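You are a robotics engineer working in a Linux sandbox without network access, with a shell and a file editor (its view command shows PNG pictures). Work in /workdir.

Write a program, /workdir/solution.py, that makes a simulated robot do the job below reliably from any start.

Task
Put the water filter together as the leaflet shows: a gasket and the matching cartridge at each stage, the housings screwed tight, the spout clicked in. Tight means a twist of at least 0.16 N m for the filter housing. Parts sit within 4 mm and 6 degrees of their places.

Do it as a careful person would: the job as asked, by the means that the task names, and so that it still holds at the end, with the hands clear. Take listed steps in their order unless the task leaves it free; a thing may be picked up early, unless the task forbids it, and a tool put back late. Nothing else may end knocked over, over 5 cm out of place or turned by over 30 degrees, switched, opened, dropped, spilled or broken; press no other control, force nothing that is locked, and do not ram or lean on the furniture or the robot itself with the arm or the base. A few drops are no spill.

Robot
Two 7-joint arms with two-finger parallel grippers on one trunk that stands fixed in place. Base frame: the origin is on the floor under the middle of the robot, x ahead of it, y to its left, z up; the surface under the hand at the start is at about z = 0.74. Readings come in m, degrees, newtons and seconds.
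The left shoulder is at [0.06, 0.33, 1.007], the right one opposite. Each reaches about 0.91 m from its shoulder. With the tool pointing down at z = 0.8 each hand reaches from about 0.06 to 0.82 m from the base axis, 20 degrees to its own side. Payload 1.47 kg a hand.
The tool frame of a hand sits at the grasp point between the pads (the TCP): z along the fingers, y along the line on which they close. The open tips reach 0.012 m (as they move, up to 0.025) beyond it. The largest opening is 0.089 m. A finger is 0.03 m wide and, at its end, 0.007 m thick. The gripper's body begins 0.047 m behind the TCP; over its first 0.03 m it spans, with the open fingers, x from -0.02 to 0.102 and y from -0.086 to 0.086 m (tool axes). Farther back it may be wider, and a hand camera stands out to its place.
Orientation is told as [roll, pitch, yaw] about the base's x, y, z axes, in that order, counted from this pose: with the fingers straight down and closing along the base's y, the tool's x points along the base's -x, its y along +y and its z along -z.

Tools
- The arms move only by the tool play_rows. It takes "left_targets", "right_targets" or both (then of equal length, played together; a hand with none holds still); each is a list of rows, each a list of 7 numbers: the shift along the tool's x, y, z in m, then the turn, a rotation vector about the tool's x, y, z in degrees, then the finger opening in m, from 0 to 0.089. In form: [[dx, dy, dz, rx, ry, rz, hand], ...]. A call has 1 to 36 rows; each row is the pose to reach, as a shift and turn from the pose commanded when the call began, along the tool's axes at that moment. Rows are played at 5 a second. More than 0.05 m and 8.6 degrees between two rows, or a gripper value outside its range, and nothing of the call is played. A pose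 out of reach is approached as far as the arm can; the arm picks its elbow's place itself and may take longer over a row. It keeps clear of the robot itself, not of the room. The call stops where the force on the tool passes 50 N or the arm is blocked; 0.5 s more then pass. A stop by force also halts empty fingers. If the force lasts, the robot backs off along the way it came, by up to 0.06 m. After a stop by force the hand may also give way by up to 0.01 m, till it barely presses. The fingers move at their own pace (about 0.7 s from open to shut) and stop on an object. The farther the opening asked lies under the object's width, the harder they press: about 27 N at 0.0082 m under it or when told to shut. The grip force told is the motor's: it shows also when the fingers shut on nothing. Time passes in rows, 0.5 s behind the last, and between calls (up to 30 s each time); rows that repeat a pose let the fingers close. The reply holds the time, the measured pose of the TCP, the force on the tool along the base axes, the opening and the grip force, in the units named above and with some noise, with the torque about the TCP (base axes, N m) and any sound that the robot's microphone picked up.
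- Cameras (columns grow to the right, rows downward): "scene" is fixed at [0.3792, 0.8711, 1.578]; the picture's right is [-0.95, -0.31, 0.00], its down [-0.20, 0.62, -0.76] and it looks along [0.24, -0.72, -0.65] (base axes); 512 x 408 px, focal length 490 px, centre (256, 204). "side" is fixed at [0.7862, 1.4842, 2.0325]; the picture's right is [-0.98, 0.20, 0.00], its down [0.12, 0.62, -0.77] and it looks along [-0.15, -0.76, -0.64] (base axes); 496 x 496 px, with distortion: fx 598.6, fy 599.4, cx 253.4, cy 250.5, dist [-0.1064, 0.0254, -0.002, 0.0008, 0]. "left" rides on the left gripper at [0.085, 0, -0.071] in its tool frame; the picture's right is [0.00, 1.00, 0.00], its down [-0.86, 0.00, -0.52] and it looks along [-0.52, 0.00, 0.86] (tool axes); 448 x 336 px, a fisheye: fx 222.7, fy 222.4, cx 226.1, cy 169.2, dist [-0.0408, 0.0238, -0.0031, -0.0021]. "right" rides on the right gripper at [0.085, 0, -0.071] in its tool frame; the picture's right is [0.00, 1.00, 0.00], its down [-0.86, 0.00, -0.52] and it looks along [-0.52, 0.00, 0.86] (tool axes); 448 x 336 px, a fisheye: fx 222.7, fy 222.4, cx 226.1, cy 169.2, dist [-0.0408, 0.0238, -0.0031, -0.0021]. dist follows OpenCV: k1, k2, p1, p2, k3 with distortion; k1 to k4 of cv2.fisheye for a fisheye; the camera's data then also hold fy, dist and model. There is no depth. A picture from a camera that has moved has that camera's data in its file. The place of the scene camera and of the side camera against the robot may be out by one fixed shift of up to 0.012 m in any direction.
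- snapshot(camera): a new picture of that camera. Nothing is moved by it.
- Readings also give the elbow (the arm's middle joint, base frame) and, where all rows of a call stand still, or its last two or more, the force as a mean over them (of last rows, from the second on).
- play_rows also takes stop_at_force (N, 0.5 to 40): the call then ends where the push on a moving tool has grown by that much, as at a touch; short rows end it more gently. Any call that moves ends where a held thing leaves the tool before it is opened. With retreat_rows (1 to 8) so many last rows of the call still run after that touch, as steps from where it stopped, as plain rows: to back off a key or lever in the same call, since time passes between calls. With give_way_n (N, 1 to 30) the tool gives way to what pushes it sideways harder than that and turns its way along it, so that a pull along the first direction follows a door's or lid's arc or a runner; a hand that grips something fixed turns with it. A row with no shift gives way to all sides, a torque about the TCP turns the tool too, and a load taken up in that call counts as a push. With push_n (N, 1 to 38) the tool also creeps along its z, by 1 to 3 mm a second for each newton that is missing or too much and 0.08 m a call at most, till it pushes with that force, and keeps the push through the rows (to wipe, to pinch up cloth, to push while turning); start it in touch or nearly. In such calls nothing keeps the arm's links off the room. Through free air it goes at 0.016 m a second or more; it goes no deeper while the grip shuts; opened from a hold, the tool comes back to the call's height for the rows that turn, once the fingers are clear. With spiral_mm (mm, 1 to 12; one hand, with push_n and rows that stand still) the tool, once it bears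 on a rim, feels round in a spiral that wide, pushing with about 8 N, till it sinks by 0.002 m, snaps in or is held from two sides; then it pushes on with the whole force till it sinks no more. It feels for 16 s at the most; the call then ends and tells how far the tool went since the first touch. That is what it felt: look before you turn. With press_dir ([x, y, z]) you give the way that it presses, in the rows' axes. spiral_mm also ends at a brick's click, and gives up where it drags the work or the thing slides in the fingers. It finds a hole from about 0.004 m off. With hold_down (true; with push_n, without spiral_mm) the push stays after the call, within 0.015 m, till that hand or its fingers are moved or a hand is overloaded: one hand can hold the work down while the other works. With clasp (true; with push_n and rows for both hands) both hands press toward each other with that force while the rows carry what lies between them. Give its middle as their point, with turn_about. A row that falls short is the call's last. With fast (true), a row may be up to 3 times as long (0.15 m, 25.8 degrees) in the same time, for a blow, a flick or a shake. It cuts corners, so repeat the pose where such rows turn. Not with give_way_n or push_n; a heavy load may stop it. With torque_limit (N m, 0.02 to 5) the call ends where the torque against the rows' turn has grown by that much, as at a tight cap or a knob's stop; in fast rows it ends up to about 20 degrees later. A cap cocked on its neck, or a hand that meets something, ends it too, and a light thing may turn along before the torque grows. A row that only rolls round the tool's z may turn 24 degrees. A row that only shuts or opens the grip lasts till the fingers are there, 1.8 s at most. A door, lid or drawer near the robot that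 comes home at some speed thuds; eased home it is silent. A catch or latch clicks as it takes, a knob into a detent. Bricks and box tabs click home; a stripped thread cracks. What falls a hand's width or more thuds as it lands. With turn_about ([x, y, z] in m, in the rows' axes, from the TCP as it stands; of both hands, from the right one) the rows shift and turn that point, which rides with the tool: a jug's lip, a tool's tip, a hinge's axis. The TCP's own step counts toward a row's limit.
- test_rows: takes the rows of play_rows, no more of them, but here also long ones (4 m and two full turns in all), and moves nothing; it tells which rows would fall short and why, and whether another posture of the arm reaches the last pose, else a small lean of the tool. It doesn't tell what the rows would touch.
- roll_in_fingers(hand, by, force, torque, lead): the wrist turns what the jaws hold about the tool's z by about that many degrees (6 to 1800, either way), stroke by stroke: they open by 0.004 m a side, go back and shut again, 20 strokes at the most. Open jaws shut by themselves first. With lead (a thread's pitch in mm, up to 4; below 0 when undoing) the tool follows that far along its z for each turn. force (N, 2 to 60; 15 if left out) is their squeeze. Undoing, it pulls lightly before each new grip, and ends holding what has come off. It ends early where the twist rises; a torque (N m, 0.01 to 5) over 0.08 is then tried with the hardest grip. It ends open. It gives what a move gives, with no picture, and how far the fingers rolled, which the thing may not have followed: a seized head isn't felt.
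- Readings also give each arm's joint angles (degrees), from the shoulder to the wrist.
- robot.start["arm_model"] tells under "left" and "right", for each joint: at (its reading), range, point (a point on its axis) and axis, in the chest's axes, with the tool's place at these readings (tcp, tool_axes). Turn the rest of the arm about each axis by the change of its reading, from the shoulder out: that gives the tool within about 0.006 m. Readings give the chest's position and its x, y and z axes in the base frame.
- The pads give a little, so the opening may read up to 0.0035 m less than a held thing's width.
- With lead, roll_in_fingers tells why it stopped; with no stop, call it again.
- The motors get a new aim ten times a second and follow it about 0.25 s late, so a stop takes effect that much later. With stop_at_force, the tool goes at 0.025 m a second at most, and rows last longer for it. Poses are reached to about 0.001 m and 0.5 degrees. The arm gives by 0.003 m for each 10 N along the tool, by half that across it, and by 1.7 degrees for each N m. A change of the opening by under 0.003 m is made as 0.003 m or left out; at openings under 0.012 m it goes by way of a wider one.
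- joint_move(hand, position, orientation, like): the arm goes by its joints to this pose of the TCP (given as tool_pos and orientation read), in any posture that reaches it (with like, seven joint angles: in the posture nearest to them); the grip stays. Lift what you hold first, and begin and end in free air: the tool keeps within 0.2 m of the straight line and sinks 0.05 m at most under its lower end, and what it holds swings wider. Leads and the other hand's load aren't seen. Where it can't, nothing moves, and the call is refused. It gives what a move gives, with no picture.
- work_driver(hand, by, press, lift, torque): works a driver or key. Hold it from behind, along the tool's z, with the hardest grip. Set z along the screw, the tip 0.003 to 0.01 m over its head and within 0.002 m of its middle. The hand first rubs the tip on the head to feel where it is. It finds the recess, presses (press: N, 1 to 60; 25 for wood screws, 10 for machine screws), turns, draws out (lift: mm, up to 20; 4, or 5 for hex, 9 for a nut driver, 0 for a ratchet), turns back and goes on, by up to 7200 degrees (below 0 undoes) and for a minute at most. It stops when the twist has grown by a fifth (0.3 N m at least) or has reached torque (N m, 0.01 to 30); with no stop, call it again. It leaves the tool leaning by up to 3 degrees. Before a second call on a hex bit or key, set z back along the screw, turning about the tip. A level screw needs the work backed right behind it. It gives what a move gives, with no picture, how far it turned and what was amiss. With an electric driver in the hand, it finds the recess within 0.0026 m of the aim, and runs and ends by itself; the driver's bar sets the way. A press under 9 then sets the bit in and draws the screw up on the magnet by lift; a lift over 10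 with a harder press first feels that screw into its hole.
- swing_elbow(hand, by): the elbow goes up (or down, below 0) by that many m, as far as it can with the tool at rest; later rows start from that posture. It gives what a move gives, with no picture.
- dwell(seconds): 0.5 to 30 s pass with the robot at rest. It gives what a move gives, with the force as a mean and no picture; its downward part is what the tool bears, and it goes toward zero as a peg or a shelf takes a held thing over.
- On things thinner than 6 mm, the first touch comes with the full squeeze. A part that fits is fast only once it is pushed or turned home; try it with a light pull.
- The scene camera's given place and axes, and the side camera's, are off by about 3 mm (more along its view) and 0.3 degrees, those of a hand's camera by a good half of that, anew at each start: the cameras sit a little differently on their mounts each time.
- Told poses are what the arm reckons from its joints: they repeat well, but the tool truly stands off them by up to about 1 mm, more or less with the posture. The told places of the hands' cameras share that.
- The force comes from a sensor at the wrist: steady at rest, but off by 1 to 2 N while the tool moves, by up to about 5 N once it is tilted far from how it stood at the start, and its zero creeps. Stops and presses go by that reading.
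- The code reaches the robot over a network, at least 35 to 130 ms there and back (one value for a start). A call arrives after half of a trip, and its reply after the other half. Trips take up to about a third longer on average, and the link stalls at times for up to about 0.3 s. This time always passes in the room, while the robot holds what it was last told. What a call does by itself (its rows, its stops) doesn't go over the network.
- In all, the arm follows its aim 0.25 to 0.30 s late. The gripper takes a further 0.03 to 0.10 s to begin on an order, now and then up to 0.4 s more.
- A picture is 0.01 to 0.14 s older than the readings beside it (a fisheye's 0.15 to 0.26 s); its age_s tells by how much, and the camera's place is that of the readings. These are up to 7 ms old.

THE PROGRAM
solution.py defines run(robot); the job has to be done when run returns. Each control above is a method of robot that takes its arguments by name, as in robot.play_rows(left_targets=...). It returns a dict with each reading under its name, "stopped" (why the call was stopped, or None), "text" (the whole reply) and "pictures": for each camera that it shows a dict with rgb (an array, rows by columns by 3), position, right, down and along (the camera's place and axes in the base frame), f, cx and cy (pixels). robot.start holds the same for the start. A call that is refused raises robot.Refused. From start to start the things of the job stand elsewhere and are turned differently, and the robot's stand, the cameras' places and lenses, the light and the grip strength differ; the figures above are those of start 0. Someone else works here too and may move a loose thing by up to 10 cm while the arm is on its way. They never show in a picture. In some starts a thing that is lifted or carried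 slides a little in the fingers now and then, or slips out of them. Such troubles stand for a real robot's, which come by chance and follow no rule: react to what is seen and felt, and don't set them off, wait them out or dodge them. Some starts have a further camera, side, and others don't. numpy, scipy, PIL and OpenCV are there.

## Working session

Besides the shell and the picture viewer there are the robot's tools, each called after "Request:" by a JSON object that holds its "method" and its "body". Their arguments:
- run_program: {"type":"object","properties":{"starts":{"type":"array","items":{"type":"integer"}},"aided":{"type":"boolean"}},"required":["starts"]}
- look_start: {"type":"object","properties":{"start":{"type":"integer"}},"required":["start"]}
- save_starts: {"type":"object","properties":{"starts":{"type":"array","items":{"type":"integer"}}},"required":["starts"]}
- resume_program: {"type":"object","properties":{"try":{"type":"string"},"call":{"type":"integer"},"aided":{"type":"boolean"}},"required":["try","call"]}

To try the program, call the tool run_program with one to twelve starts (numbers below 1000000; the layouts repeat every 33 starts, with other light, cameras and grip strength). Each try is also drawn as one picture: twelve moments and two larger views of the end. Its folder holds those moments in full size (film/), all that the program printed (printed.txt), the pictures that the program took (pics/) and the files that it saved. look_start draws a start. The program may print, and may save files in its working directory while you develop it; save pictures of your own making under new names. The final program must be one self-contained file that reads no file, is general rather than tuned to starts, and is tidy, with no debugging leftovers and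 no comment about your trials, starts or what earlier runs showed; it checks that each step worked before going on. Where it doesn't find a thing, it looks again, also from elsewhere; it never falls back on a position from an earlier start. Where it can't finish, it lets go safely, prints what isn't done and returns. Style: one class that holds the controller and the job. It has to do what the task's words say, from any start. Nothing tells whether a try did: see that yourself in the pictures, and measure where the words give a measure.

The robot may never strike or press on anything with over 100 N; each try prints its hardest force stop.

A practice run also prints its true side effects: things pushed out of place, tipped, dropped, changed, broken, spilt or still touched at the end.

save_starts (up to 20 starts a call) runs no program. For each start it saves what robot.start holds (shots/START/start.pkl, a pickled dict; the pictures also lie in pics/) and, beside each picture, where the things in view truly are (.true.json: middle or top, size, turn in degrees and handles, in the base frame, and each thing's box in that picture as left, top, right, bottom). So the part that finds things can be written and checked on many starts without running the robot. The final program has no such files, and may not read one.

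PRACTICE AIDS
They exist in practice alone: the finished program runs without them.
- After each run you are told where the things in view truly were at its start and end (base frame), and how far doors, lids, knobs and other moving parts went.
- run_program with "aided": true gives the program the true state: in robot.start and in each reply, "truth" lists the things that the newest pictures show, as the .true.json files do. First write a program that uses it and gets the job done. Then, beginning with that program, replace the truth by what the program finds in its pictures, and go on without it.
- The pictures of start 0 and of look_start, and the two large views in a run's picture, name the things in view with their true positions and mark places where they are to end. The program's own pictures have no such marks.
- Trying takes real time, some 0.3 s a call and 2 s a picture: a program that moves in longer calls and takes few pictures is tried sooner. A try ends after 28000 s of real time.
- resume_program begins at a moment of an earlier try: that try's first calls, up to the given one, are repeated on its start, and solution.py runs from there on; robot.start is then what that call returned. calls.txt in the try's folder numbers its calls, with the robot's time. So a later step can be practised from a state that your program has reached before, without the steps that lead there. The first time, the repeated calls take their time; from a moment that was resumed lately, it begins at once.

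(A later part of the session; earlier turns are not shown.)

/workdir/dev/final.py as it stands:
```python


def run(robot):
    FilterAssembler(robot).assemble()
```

```bash
cd /workdir; ls; cat dev/mk.sh; diff -rq src src_070; cat /tmp/rand3.txt 2>/dev/null | tail -30
```

```text
dev
final_039.py
final_050.py
final_057.py
final_059.py
final_060.py
final_070.py
pics
runs
shots
solution.py
src
src_022
src_025
src_026
src_030
src_031
src_037
src_039
src_044
src_048
src_050
src_057
src_059
src_060
src_070
start0
view
#!/bin/bash
cd /workdir; cat src/[a-f]_*.py "$@" > solution.py && python3 -m pyflakes solution.py 2>/dev/null; python3 -c "import ast;ast.parse(open('/workdir/solution.py').read())"; wc -l solution.py
6 [] t 684 cpu 18 gL:4 gL:0 gL:0 mL:5 cL:5 sL:5 hR:18 hL:0 hR:10 hL:0 hR:0 x hR:0 sR:2
8 [] t 704 cpu 18 gL:0 gL:0 gL:0 mL:10 cL:0 sL:0 hR:10 RELAY(10) hL:0 hL:0 hR:18 hL:0 hR:10 hL:0 sR:2
10 [] t 678 cpu 15 gL:4 gL:0 gL:0 mL:5 cL:0 sL:0 hR:18 hL:0 hR:10 hL:0 hR:0 hR:0 sR:2
12 [] t 675 cpu 18 gL:8 gL:0 gL:0 mL:18 cL:0 sL:0 hR:10 hL:0 hR:0 hR:0 hR:0 x hR:0 sR:2
14 [] t 689 cpu 13 gL:4 gL:0 gL:0 mL:5 cL:0 sL:0 hR:18 hL:0 hR:10 hL:0 hR:10 hR:0 sR:2
16 [] t 684 cpu 13 gL:0 gL:0 gL:0 mL:0 cL:0 sL:0 hR:25 hL:0 hR:18 hL:0 hR:10 hR:0 sR:2
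18 [-78] t 716 cpu 18 gL:8 gL:0 gL:0 mL:18 cL:0 sL:0 hR:10 hL:0 hR:0 hR:0 hR:0 RELAY(89) hR:0 hR:0 sR:2
20 [] t 691 cpu 15 gL:4 gL:0 gL:0 mL:5 cL:0 sL:0 hR:18 hL:0 hR:10 hL:0 hR:10 hR:0 sR:2
22 [-30] t 706 cpu 15 gL:4 gL:0 gL:0 mL:5 cL:0 sL:5 hR:18 hL:0 hR:10 hL:0 hR:15 RELAY(75) hR:0 hR:0 sR:2
24 [] t 680 cpu 19 gL:4 gL:0 gL:0 mL:10 cL:0 sL:5 hR:18 hL:0 hR:10 hL:0 hR:0 x hR:0 sR:2
26 [-150] t 721 cpu 16 gL:4 gL:0 gL:0 mL:5 cL:5 sL:5 hR:18 hL:0 hR:10 hL:0 hR:21 RELAY(75) hR:0 hR:0 sR:2
28 [-42, -49] t 735 cpu 18 gL:4 gL:0 gL:0 mL:5 cL:0 sL:0 hR:18 hL:0 hR:0 RELAY(89) hR:10 hL:0 hR:0 RELAY(89) hR:0 hR:0 sR:2
30 [145, -58] t 744 cpu 20 gL:4 gL:0 gL:0 mL:5 cL:0 sL:0 hR:18 hL:0 x hR:0 RELAY(89) hR:10 hL:0 hR:15 RELAY(75) hR:0 hR:0 sR:2
32 [-65] t 702 cpu 13 gL:8 gL:0 gL:0 mL:18 cL:0 sL:0 hR:10 hL:0 hR:10 hR:0 hR:0 RELAY(89) hR:0 hR:0 sR:2
1 [111] t 714 cpu 15 gL:8 gL:0 gL:0 mL:5 cL:0 sL:0 hR:18 hL:0 hR:10 hL:0 hR:30 RELAY(60) hR:0 hR:0 sR:2
3 [35] t 742 cpu 22 gL:0 gL:0 gL:0 mL:0 cL:0 sL:0 hR:10 RELAY(10) hL:0 x hL:0 hR:18 hL:0 hR:0 RELAY(89) hL:0 hL:0 sR:2
5 [116] t 708 cpu 20 gL:4 gL:0 gL:0 mL:5 cL:0 sL:0 hR:18 hL:0 hR:10 hL:0 hR:15 RELAY(75) hR:0 hR:0 sR:2
7 [] t 680 cpu 14 gL:4 gL:0 gL:0 mL:5 cL:0 sL:0 hR:18 hL:0 hR:10 hL:0 hR:10 hR:0 sR:2
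9 [-73] t 711 cpu 15 gL:0 gL:0 gL:0 mL:5 cL:0 sL:5 hR:25 hL:0 hR:18 hL:0 hR:15 RELAY(75) hR:10 hR:0 sR:2
11 [] t 680 cpu 15 gL:0 gL:0 gL:0 mL:5 cL:0 sL:0 hR:25 hL:0 hR:18 hL:0 hR:10 hR:0 sR:2
13 [-58, 111] t 746 cpu 19 gL:4 gL:0 gL:0 mL:5 cL:0 sL:0 hR:18 hL:0 hR:15 RELAY(75) hL:10 hL:0 hR:0 RELAY(89) hR:0 hR:0 sR:2
15 [] t 713 cpu 17 gL:0 gL:0 gL:0 mL:0 cL:0 sL:0 hR:10 RELAY(10) hL:0 hL:0 hR:18 hL:0 hR:10 hL:0 sR:2
17 [] t 672 cpu 12 gL:16 gL:4 gL:0 mL:18 cL:10 sL:0 hR:10 hL:0 hR:0 hR:0 hR:10 hR:0 sR:2
19 [] t 682 cpu 18 gL:0 gL:0 gL:0 mL:5 cL:0 sL:0 hR:25 hL:0 hR:18 hL:0 hR:10 hR:0 sR:2
21 [-145] t 708 cpu 19 gL:4 gL:0 gL:0 mL:5 cL:0 sL:0 hR:18 hL:0 hR:10 hL:0 hR:15 RELAY(90) hR:0 hR:0 sR:2
23 [-139] t 701 cpu 18 gL:4 gL:0 gL:0 mL:5 cL:5 sL:0 hR:18 hL:0 hR:10 hL:0 hR:33 RELAY(60) hR:0 hR:0 sR:2
25 [-99] t 706 cpu 17 gL:4 gL:0 gL:0 mL:5 cL:0 sL:0 hR:18 hL:0 hR:10 hL:0 hR:0 RELAY(89) hR:0 hR:0 sR:2
27 [113] t 702 cpu 18 gL:4 gL:0 gL:0 mL:5 cL:0 sL:0 hR:18 hL:0 hR:10 hL:0 hR:21 RELAY(75) hR:0 hR:0 sR:2
29 [-41] t 706 cpu 16 gL:4 gL:0 gL:0 mL:5 cL:5 sL:0 hR:18 hL:0 hR:10 hL:0 hR:0 RELAY(89) hR:0 hR:0 sR:2
31 [-101] t 715 cpu 18 gL:16 gL:4 gL:0 mL:18 cL:10 sL:0 hR:10 hL:0 hR:0 x hR:0 hR:0 RELAY(89) hR:0 hR:0 sR:2
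```

```bash
cd /workdir; dev/mk.sh dev/final.py; python3 dev/lint.py; cmp solution.py final_070.py && echo same; sed -n 1,420p solution.py
```

```text
1666 solution.py
unused run
no such set() unused set()
long lines 0
same
"""Puts the three-stage water filter together: gaskets, cartridges, housings, spout.

Lengths are in metres and angles in degrees, in the robot's base frame. A pose is a pair
(position, 3x3 matrix whose columns are the tool's axes).
"""
from contextlib import suppress
from functools import cache
from itertools import product
from types import SimpleNamespace

import cv2
import numpy as np
from scipy.ndimage import gaussian_filter1d
from scipy.spatial.transform import Rotation

UP = np.array([0.0, 0.0, 1.0])
FINGERS_DOWN = np.diag([-1.0, 1.0, -1.0])
HANDS = ("left", "right")

# The arms.
SHOULDER = {"left": np.array([0.06, 0.33, 1.007]), "right": np.array([0.06, -0.33, 1.007])}
PARKING = {"left": np.array([0.38, 0.48, 1.04]), "right": np.array([0.36, -0.42, 1.04])}
WRIST_LENGTH, WRIST_OFFSET, WRIST_BULGE, WRIST_RADIUS = 0.247, 0.076, 0.09, 0.045
MAX_STRETCH, FOLDED_STRETCH, ARM_GIVE = 0.636, 0.38, 0.0006
WIDE_OPEN, CAMERA_PLACE = 0.089, np.array([0.085, 0.0, -0.071])

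# The table and the base. The base's own frame has x to its back and y to its left.
TABLE, TRAY_FLOOR, RIB_TOP = 0.74, 0.744, 0.753
TABLE_FRONT, TABLE_HALF_WIDTH, LEAFLET_FOOT = 0.44, 0.565, 0.84
BASE_HALF = np.array([0.045, 0.1625])
BASE_TOP, BOSS_TOP, SPIGOT_TOP, SOCKET_TOP = 0.773, 0.787, 0.805, 0.789
STAGES, SOCKET = (0.118, 0.030, -0.058), -0.133
TRAY_HALF, SPOUT_HOLDER = np.array([0.085, 0.135]), np.array([-0.050, 0.044, 0.003])
WOOD = np.array([165.0, 107.0, 59.0])

# The ways to look over a part of the table: from which sides, from how far, and at which x the camera aims.
VIEWPOINTS = (((15, 55, 95), 0.34, 0.70), ((0, 35, 75, 120), 0.3, 0.63))

# The manners of travel, in the order of choice: the room to keep, a first step aside, and how far to rise.
# A load rather makes a detour to the left or right than goes high, so that it can't fall far,
# and passes in front of the base in the lane that is farthest from the table's edge.
RISES = (0, 0.02, 0.04, 0.07, 0.1, 0.14, 0.18, 0.24)
DETOURS = (0, 0.018, -0.018, 0.034, -0.034, 0.05, -0.05, 0.1, -0.1, 0.15, -0.15)
LANES = (TABLE_FRONT + 0.115, TABLE_FRONT + 0.1, TABLE_FRONT + 0.08)
EMPTY_MANNERS = ((0.015, 0, RISES), (0.005, 0, RISES))
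LOADED_MANNERS = ((0.028, 0, RISES[:3]), (0.015, 0, RISES[1:3]), (0.028, 0, RISES[3:]), *EMPTY_MANNERS,
                  (0.005, 0.045, RISES))

# The parts: radius and length.
CARTRIDGES = ("sediment", "carbon", "mineral")
CYLINDERS = (*CARTRIDGES, "housing")
SIZE = {"gasket": (0.0275, 0.004), "housing": (0.029, 0.121), "spout": (0.009, 0.187),
        **dict.fromkeys(CARTRIDGES, (0.0175, 0.095))}
ARCH_RADIUS, ARCH_HEIGHT, TUBE_RADIUS = 0.030, 0.152, 0.0046
COUNT = {"tray": 2, "housing": 3, "gasket": 3, **dict.fromkeys(CARTRIDGES, 1), "spout": 1}

# The height of a part's foot: where it hovers over its place, and where it comes to rest there.
HEIGHTS = {"gasket": (0.835, BASE_TOP), "housing": (0.906, 0.7835), "spout": (0.815, 0.7735),
           **dict.fromkeys(CARTRIDGES, (0.832, BOSS_TOP))}
TIGHT_TORQUE, THREAD_PITCH, THREAD_ANGLE = 0.25, 2, 1060

# The fingers' opening round a part, the opening asked to hold it, and its width between them.
# A ring is taken across where the fingers can reach down past it, and else by its wall.
WALL = "gasket's wall"
OPENINGS = {"gasket": (0.063, 0.0335, 0.034), WALL: (0.019, 0.0, 0.011), "housing": (0.075, 0.04, 0.056),
            "spout": (0.04, 0.0, 0.009), **dict.fromkeys(CARTRIDGES, (0.048, 0.02, 0.035))}

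# Ways to hold a part: how far under its top and off its axis, how far the fingers lean, and from which sides.
ALL_ROUND = range(0, 360, 15)
TOP_LEANS = (0, 10, -10, 18, -18, 25, -25)
SIDE_HOLDS = [(drop, 0, way * lean, ALL_ROUND) for way in (1, -1)
              for drop, lean in ((0.025, 45), (0.03, 60), (0.04, 75), (0.04, 90), (0.06, 90), (0.06, 105))]
HOLDS = {"gasket": [(0.002, 0, lean, (0, 180)) for lean in range(0, 21, 4)]
         + [(0.002, aside, lean, ALL_ROUND) for aside in (0.022, -0.022) for lean in (0, 8, 16)],
         "housing": [(0.012, 0, lean, ALL_ROUND) for lean in TOP_LEANS] + SIDE_HOLDS,
         "spout": [(0.015, 0, lean, (0, 180)) for lean in TOP_LEANS[:3]]
         + [(0.085, 0, way * lean, (0, 90, 180, 270)) for way in (1, -1) for lean in (60, 75, 90, 105)],
         **dict.fromkeys(CARTRIDGES, [(0.005, 0, lean, ALL_ROUND) for lean in (*TOP_LEANS, 5, -5)] + SIDE_HOLDS)}


def other(hand):
    return HANDS[1 - HANDS.index(hand)]


def side_of(hand):
    return 1 if hand == "left" else -1


def unit(v):
    v = np.asarray(v, float)
    return v / (np.linalg.norm(v, axis=-1, keepdims=True) + 1e-12)


def heading(yaw):
    """The level direction at this yaw."""
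    a = np.radians(yaw)
    return np.stack([np.cos(a), np.sin(a), np.zeros_like(a)], -1)


def bearing(v):
    return float(np.degrees(np.arctan2(v[1], v[0])))


def turn(axis, angle):
    return Rotation.from_rotvec(unit(axis) * angle, degrees=True).as_matrix()


def turn_between(a, b):
    """The least turn that takes direction a to direction b."""
    axis = np.cross(a, b)
    return turn(axis, np.degrees(np.arctan2(np.linalg.norm(axis), a @ b)))


def angle_between(a, b):
    return float(np.degrees(np.arccos(np.clip(unit(a) @ unit(b), -1, 1))))


def tool_frame(yaw, lean=0.0):
    """Fingers down with the camera behind them, facing `yaw`; the tips lean ahead by `lean`."""
    return Rotation.from_euler("yz", [-lean, yaw], degrees=True).as_matrix() @ FINGERS_DOWN


def at_height(p, z):
    return np.array([p[0], p[1], z])


def tip_reach(gap):
    """How far the fingertips stand beyond the TCP at this opening."""
    return float(np.interp(gap, [0.035, 0.055, 0.07, 0.089], [0.025, 0.022, 0.019, 0.0124]))


def lattice(xs, ys, zs, radius):
    """Spheres (x, y, z, radius) on a lattice."""
    return np.array([(x, y, z, radius) for x in xs for y in ys for z in zs])


def gripper_spheres(gap):
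    """The gripper and its camera as spheres in the tool frame."""
    tip, half = tip_reach(gap), gap / 2
    knuckle = np.array([0, np.interp(gap, [0, 0.04, 0.066, 0.089], [0.042, 0.060, 0.071, 0.078]),
                        tip - np.interp(gap, [0.04, 0.089], [0.075, 0.082]), 0.010])
    across = (-0.0115, -0.004, 0.004, 0.0115)
    side = np.vstack([
        lattice(across, [half + 0.004], [tip - 0.004], 0.0042),
        lattice((-0.008, 0, 0.008), [half + 0.0075], tip - np.linspace(0.015, 0.05, 5), 0.008),
        np.linspace([0, half + 0.008, tip - 0.048, 0.010], knuckle, 5),
        np.linspace(knuckle, [0, 0.045, -0.085, 0.010], 3)])
    body = [lattice((-0.008, 0.017), np.linspace(-0.038, 0.038, 5), (-0.062, -0.08), 0.016),
            lattice([0], (-0.02, 0.02), (-0.105, -0.135), 0.036),
            lattice([-0.038], [0], (-0.095, -0.115), 0.022),
            lattice([0], [0], (-0.165, -0.2, -0.24, -0.275), WRIST_RADIUS),
            np.linspace([0.093, 0, -0.083, 0.021], [0.045, 0, -0.118, 0.010], 4)]
    return np.vstack([side, side * [1, -1, 1, 1], *body])


def spout_line(count=20):
    """The middle line of the spout's tube: foot at the origin, arch towards -x."""
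    a = np.linspace(0, np.pi, count)
    arch = np.stack([ARCH_RADIUS * (np.cos(a) - 1), 0 * a, ARCH_HEIGHT + ARCH_RADIUS * np.sin(a)], -1)
    return np.vstack([np.linspace([0, 0, 0.055], arch[0], count, endpoint=False), arch,
                      np.linspace(arch[-1], arch[-1] - 0.016 * UP, count // 4 + 1)[1:]])


def new_part(kind, foot, axes=None):
    """A part: the middle of its lower end, and its own axes with z along its length."""
    return SimpleNamespace(kind=kind, foot=np.array(foot, float), axes=np.eye(3) if axes is None else axes)


def along(part, distance):
    return part.foot + distance * part.axes[:, 2]


def middle(part):
    return along(part, SIZE[part.kind][1] / 2 if part.kind in SIZE else 0.0)


def lean_of(part):
    return angle_between(part.axes[:, 2], UP)


def part_spheres(part):
    """The part as spheres."""
    radius, length = SIZE[part.kind]
    if part.kind == "spout":
        local = np.vstack([np.c_[spout_line(12), np.full(27, TUBE_RADIUS + 0.001)],
                           lattice([0], [0], (0.005, 0.012), TUBE_RADIUS),
                           lattice([0], [0], (0.022, 0.034, 0.046), radius)])
    else:
        small = min(0.007, length / 2)
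        ring = heading(np.arange(0, 360, 30)) * (radius - small)
        levels = np.linspace(small, length - small, 1 + int(length / 0.015))
        local = np.vstack([np.c_[ring + z * UP, np.full(len(ring), small)] for z in levels])
    return np.c_[part.foot + local[:, :3] @ part.axes.T, local[:, 3]]


def prism_distance(plan, z, low, high):
    """The distance to an upright prism, given the distance to its ground plan."""
    tall = np.maximum(low - z, z - high)
    return np.hypot(np.maximum(plan, 0), np.maximum(tall, 0)) + np.minimum(np.maximum(plan, tall), 0)


def prisms_of(thing, x, y, z):
    """The thing as upright prisms in its own frame: (distance to the ground plan, lowest and highest level)."""
    if thing.kind == "base":
        stage = np.min([np.hypot(x, y - at) for at in STAGES], 0)
        return [(np.maximum(abs(x) - BASE_HALF[0], abs(y) - BASE_HALF[1]), 0, BASE_TOP - TABLE),
                (stage - 0.022, 0, BOSS_TOP - TABLE), (stage - 0.006, 0, SPIGOT_TOP - TABLE),
                (np.hypot(x, y - SOCKET) - 0.012, 0, SOCKET_TOP - TABLE)]
    if thing.kind == "tray":
        plan = np.maximum(abs(x) - TRAY_HALF[0], abs(y) - TRAY_HALF[1])
        ribs = np.maximum(abs(x + 0.043) - 0.03, abs(np.minimum(abs(y), abs(abs(y) - 0.088)) - 0.012) - 0.002)
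        return [(plan, 0, TRAY_FLOOR - TABLE), (np.minimum(abs(plan + 0.002) - 0.002, ribs), 0, RIB_TOP - TABLE)]
    if thing.kind == "spout":
        arch = np.hypot(np.hypot(x + ARCH_RADIUS, np.maximum(z - ARCH_HEIGHT, 0)) - ARCH_RADIUS, y)
        return [(arch - TUBE_RADIUS, 0.13, 1), (np.hypot(x, y) - TUBE_RADIUS, 0, ARCH_HEIGHT),
                (np.hypot(x, y) - 0.012, 0, 0.052)]
    if thing.kind == "cap":
        return [(np.hypot(x, y) - 0.0265, 0.105, 0.119)]
    if thing.kind == "gasket":
        return [(abs(np.hypot(x, y) - 0.025) - 0.0025, 0, SIZE["gasket"][1])]
    return [(np.hypot(x, y) - SIZE[thing.kind][0], 0, SIZE[thing.kind][1])]


def local_coordinates(thing, points):
    return np.moveaxis((points - thing.foot) @ thing.axes, -1, 0)


def distance_to(thing, points):
    """The distance from each point to the thing; below zero inside it."""
    x, y, z = local_coordinates(thing, points)
    return np.min([prism_distance(plan, z, low, high) for plan, low, high in prisms_of(thing, x, y, z)], 0)


def pose_of(part):
    return part.foot, part.axes


def chained(outer, inner):
    """The pose `inner`, which is given in the frame `outer`, told in that frame's own parent."""
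    return outer[0] + outer[1] @ inner[0], outer[1] @ inner[1]


def inverse(pose):
    return -pose[1].T @ pose[0], pose[1].T


def moved(part, pose):
    return new_part(part.kind, *chained(pose, pose_of(part)))


def tool_for(part, load):
    """The pose of the tool at which the load, a part in the tool's frame, lies where this part does."""
    return chained(pose_of(part), inverse(pose_of(load)))


def grasp_of(load):
    """What lies between the fingers: the whole part, or a ring's wall."""
    return WALL if load.kind == "gasket" and abs(load.foot[1]) > 0.012 else load.kind


def handiest(choices):
    """The possible ones among (effort, choice) pairs, from the least effort on."""
    return [choice for effort, choice in sorted(choices, key=lambda entry: entry[0]) if effort < np.inf]

# ---------------------------------------------------------------------- outlines
# A shape is a table of edge points: place, tangent, the two faces that meet there, and rounding.

def edge_table(points, tangents, front, back, radius):
    columns = np.broadcast_arrays(points, tangents, front, back)
    return np.hstack([*columns, np.full((len(points), 1), radius)])


def crease(points, one, two, radius=0.0):
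    return np.vstack([edge_table(points, np.cross(a, b), a, b, radius) for a, b in ((one, two), (two, one))])


def tube(line, radius):
    tangents = unit(np.gradient(line, axis=0))
    return np.vstack([edge_table(line, way * tangents, 0.0, 0.0, radius) for way in (1, -1)])


def frame_shape(half, z, face, rounding=0.0):
    """The four level edges of a box's top or bottom face."""
    tables = []
    for out in heading(np.arange(0, 360, 90.0)):
        side = np.cross(UP, out)
        span = abs(side[:2]) @ half - 0.006
        line = out * (abs(out[:2]) @ half - rounding) + np.outer(np.linspace(-span, span, int(span / 0.005)), side)
        tables.append(crease(line + z * UP - rounding * face, out, face, rounding))
    return np.vstack(tables)


def drum_shape(radius, low, high):
    out = heading(np.arange(0, 360, 12.0))
    line = np.outer(np.linspace(low + 0.003, high - 0.003, 2 + int((high - low) / 0.007)), UP)
    return np.vstack([tube(line, radius), crease(radius * out + low * UP, out, -UP),
                      crease(radius * out + high * UP, out, UP)])


def rim_shape(radius, z, face, near_side=False):
    """The round edge of a level face, wherever that face shows; or only where the wall under it shows too."""
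    out = heading(np.arange(0, 360, 12.0))
    return edge_table(abs(radius) * out + z * UP, np.sign(radius) * np.cross(face, out), face, -out * near_side, 0.0)


SHAPES = {"base": frame_shape(BASE_HALF, BASE_TOP - TABLE, UP, 0.004),
          "tray": np.vstack([frame_shape(TRAY_HALF, RIB_TOP - TABLE, UP), frame_shape(TRAY_HALF, 0, -UP)]),
          "gasket": tube(0.0254 * heading(np.arange(0, 360, 10.0)) + 0.0023 * UP, 0.0031),
          "spout": np.vstack([tube(spout_line(), TUBE_RADIUS), drum_shape(0.009, 0.015, 0.052),
                              tube(np.linspace(0.002 * UP, 0.011 * UP, 4), TUBE_RADIUS)]),
          "housing": np.vstack([drum_shape(0.0286, 0.103, 0.118), rim_shape(0.026, 0.1205, UP, near_side=True),
                                drum_shape(0.029, 0.001, 0.0145), rim_shape(-0.0235, 0.0145, UP),
                                rim_shape(-0.0235, 0.001, -UP)]),
          **dict.fromkeys(CARTRIDGES, np.vstack([drum_shape(0.0186, 0.001, 0.095),
                                                 rim_shape(0.0187, 0.095, UP, near_side=True)]))}

# The colour map of each kind, and for some the mix of red, green and blue in which they outshine what is round them.
COLOUR = {"base": "white", "tray": "green", "gasket": "red", "housing": "white", "spout": "chrome",
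          "sediment": "white", "carbon": "black", "mineral": "blue"}
MIX = {"base": (0, 0, 1), "tray": (-1, 1, 0), "gasket": (0.5, -1.25, 0)}

# What proves a thing to be there: in a search, the least share of its outline with an edge on it and the least
# contrast; in a look at where it should be, the least score.
PROOF = {"base": (0.4, 0.2, 0.4), "tray": (0.4, 0.2, 0.4), "gasket": (0.5, 0.4, 0.55),
         "housing": (0.48, 0.24, 0.46), "spout": (0.22, 0.38, 0.55),
         "sediment": (0.55, 0.35, 0.56), "carbon": (0.55, 0.35, 0.7), "mineral": (0.55, 0.35, 0.7)}


def outline(shape, foot, axes, eye):
    """The edge points, the way out of the silhouette at each, and whether each is on the silhouette.

    `foot` and `axes` may hold many poses at once.
    """
    points, tangents, front, back, radius = shape[:, :3], shape[:, 3:6], shape[:, 6:9], shape[:, 9:12], shape[:, 12:]
    rays = points - (eye - foot)[..., None, :] @ axes
    shown = ((rays * front).sum(-1) <= 0) & ((rays * back).sum(-1) >= 0)
    out = np.cross(rays, tangents)
    distance = np.sqrt((out ** 2).sum(-1, keepdims=True)) + 1e-9
    out /= distance
    sine = np.minimum(radius / distance, 0.7)
    points = points + radius * (np.sqrt(1 - sine ** 2) * out - sine * np.cross(tangents, out))
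    to_base = np.swapaxes(axes, -1, -2)
    return foot[..., None, :] + points @ to_base, out @ to_base, shown & (distance[..., 0] > 2 * radius[:, 0])


# ---------------------------------------------------------------------- pictures

def ramp(x, zero, one):
    return np.clip((x - zero) / (one - zero), 0, 1)


def chroma(rgb):
    red, green, blue = np.log(cv2.GaussianBlur(rgb, (0, 0), 0.6) + 4).transpose(2, 0, 1)
    return red - green, blue - green


def balanced(rgb):
    """The picture with exposure and colour cast evened out on the table's wood."""
    rgb = rgb.astype(np.float32)
    red, blue = chroma(rgb)
    wood = (abs(red - 0.43) < 0.2) & (abs(blue + 0.58) < 0.17)
    return rgb * np.float32(WOOD / np.median(rgb[wood], 0)) if wood.sum() > 1000 else rgb


def colour_maps(rgb):
    red, blue = chroma(rgb)
    light = rgb.max(-1)
    green = ramp(red, 0.2, 0.08) * ramp(blue, -0.08, -0.16) * ramp(red + blue, -0.1, -0.24) * ramp(light, 210, 180)
    smooth = cv2.GaussianBlur(rgb, (0, 0), 0.8)
    detail = np.linalg.norm(cv2.morphologyEx(smooth, cv2.MORPH_GRADIENT, np.ones((3, 3))), axis=-1)
    plain = np.maximum(green, ramp(red - blue, 0.55, 0.8))
    pale = ramp(rgb[..., 2], 85, 125) * ramp(abs(red - 0.11), 0.25, 0.15) * ramp(blue, -0.42, -0.3)
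    grey = ramp(red + blue, -0.22, -0.1) * ramp(red, 0.45, 0.3) * ramp(blue - red, 0.5, 0.3)
    return {"green": green, "white": pale * (1 - green), "black": grey * ramp(light, 110, 78),
            "red": ramp(red + blue, 0.15, 0.35) * ramp(red, 0.4, 0.6), "blue": ramp(blue - red, 0.25, 0.55),
            "chrome": ramp(cv2.GaussianBlur(detail * (1 - plain), (0, 0), 1.2), 6, 24)}


def project(view, points):
    local = (points - view.eye) @ view.axes
    off_axis = np.hypot(local[..., 0], local[..., 1]) + 1e-9
    angle = np.minimum(np.arctan2(off_axis, local[..., 2]), 1.5)
    bent = angle * np.polyval([*view.lens[::-1], 1], angle * angle)
    return local[..., :2] * (bent / off_axis)[..., None] * view.focal + view.centre


def sample(image, pixels):
    """The image's values at these places; 0 outside it."""
    flat = pixels.reshape(-1, 2).astype(np.float32)
    padded = np.resize(flat, (len(flat) // 1024 + 1, 1024, 2))
    values = cv2.remap(image, padded, None, cv2.INTER_LINEAR)
    return values.reshape(-1, *image.shape[2:])[:len(flat)].reshape(pixels.shape[:-1] + image.shape[2:])


def new_view(picture, pose, gap):
    """A picture of a hand's fisheye, with a mask of the pixels that the gripper leaves free."""
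    rgb = balanced(picture["rgb"])
    view = SimpleNamespace(pose=pose, rgb=rgb, maps=colour_maps(rgb), eye=np.array(picture["position"], float),
                           axes=np.array([picture["right"], picture["down"], picture["along"]], float).T,
                           focal=np.array([picture["f"], picture.get("fy", picture["f"])]),
                           centre=np.array([picture["cx"], picture["cy"]]) - 0.5, lens=list(picture["dist"])[:4])
    view.free = np.zeros(rgb.shape[:2], np.float32)
    cv2.circle(view.free[2:-2, 2:-2], tuple(int(v) - 2 for v in view.centre), int(0.97 * view.focal[0]), 1, -1)
    mask_gripper(view, pose, gap)
    return view


def mask_gripper(view, pose, gap):
    for corners in gripper_blocks(gap):
        hull = cv2.convexHull(project(view, pose[0] + corners @ pose[1].T).round().astype(np.int32))
        cv2.fillConvexPoly(view.free, hull, 0)
        cv2.polylines(view.free, [hull], True, 0, 4)


def gripper_blocks(gap):
    """Convex blocks in the tool frame that cover the fingers and the palm."""
    tip, half = tip_reach(gap), gap / 2
    knuckle = np.interp(gap, [0, 0.04, 0.066, 0.089], [0.052, 0.070, 0.081, 0.088])
    blocks = [list(product((-0.03, 0.031), np.linspace(-0.056, 0.056, 7), (-0.047, -0.06)))]
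    for side in (1, -1):
```

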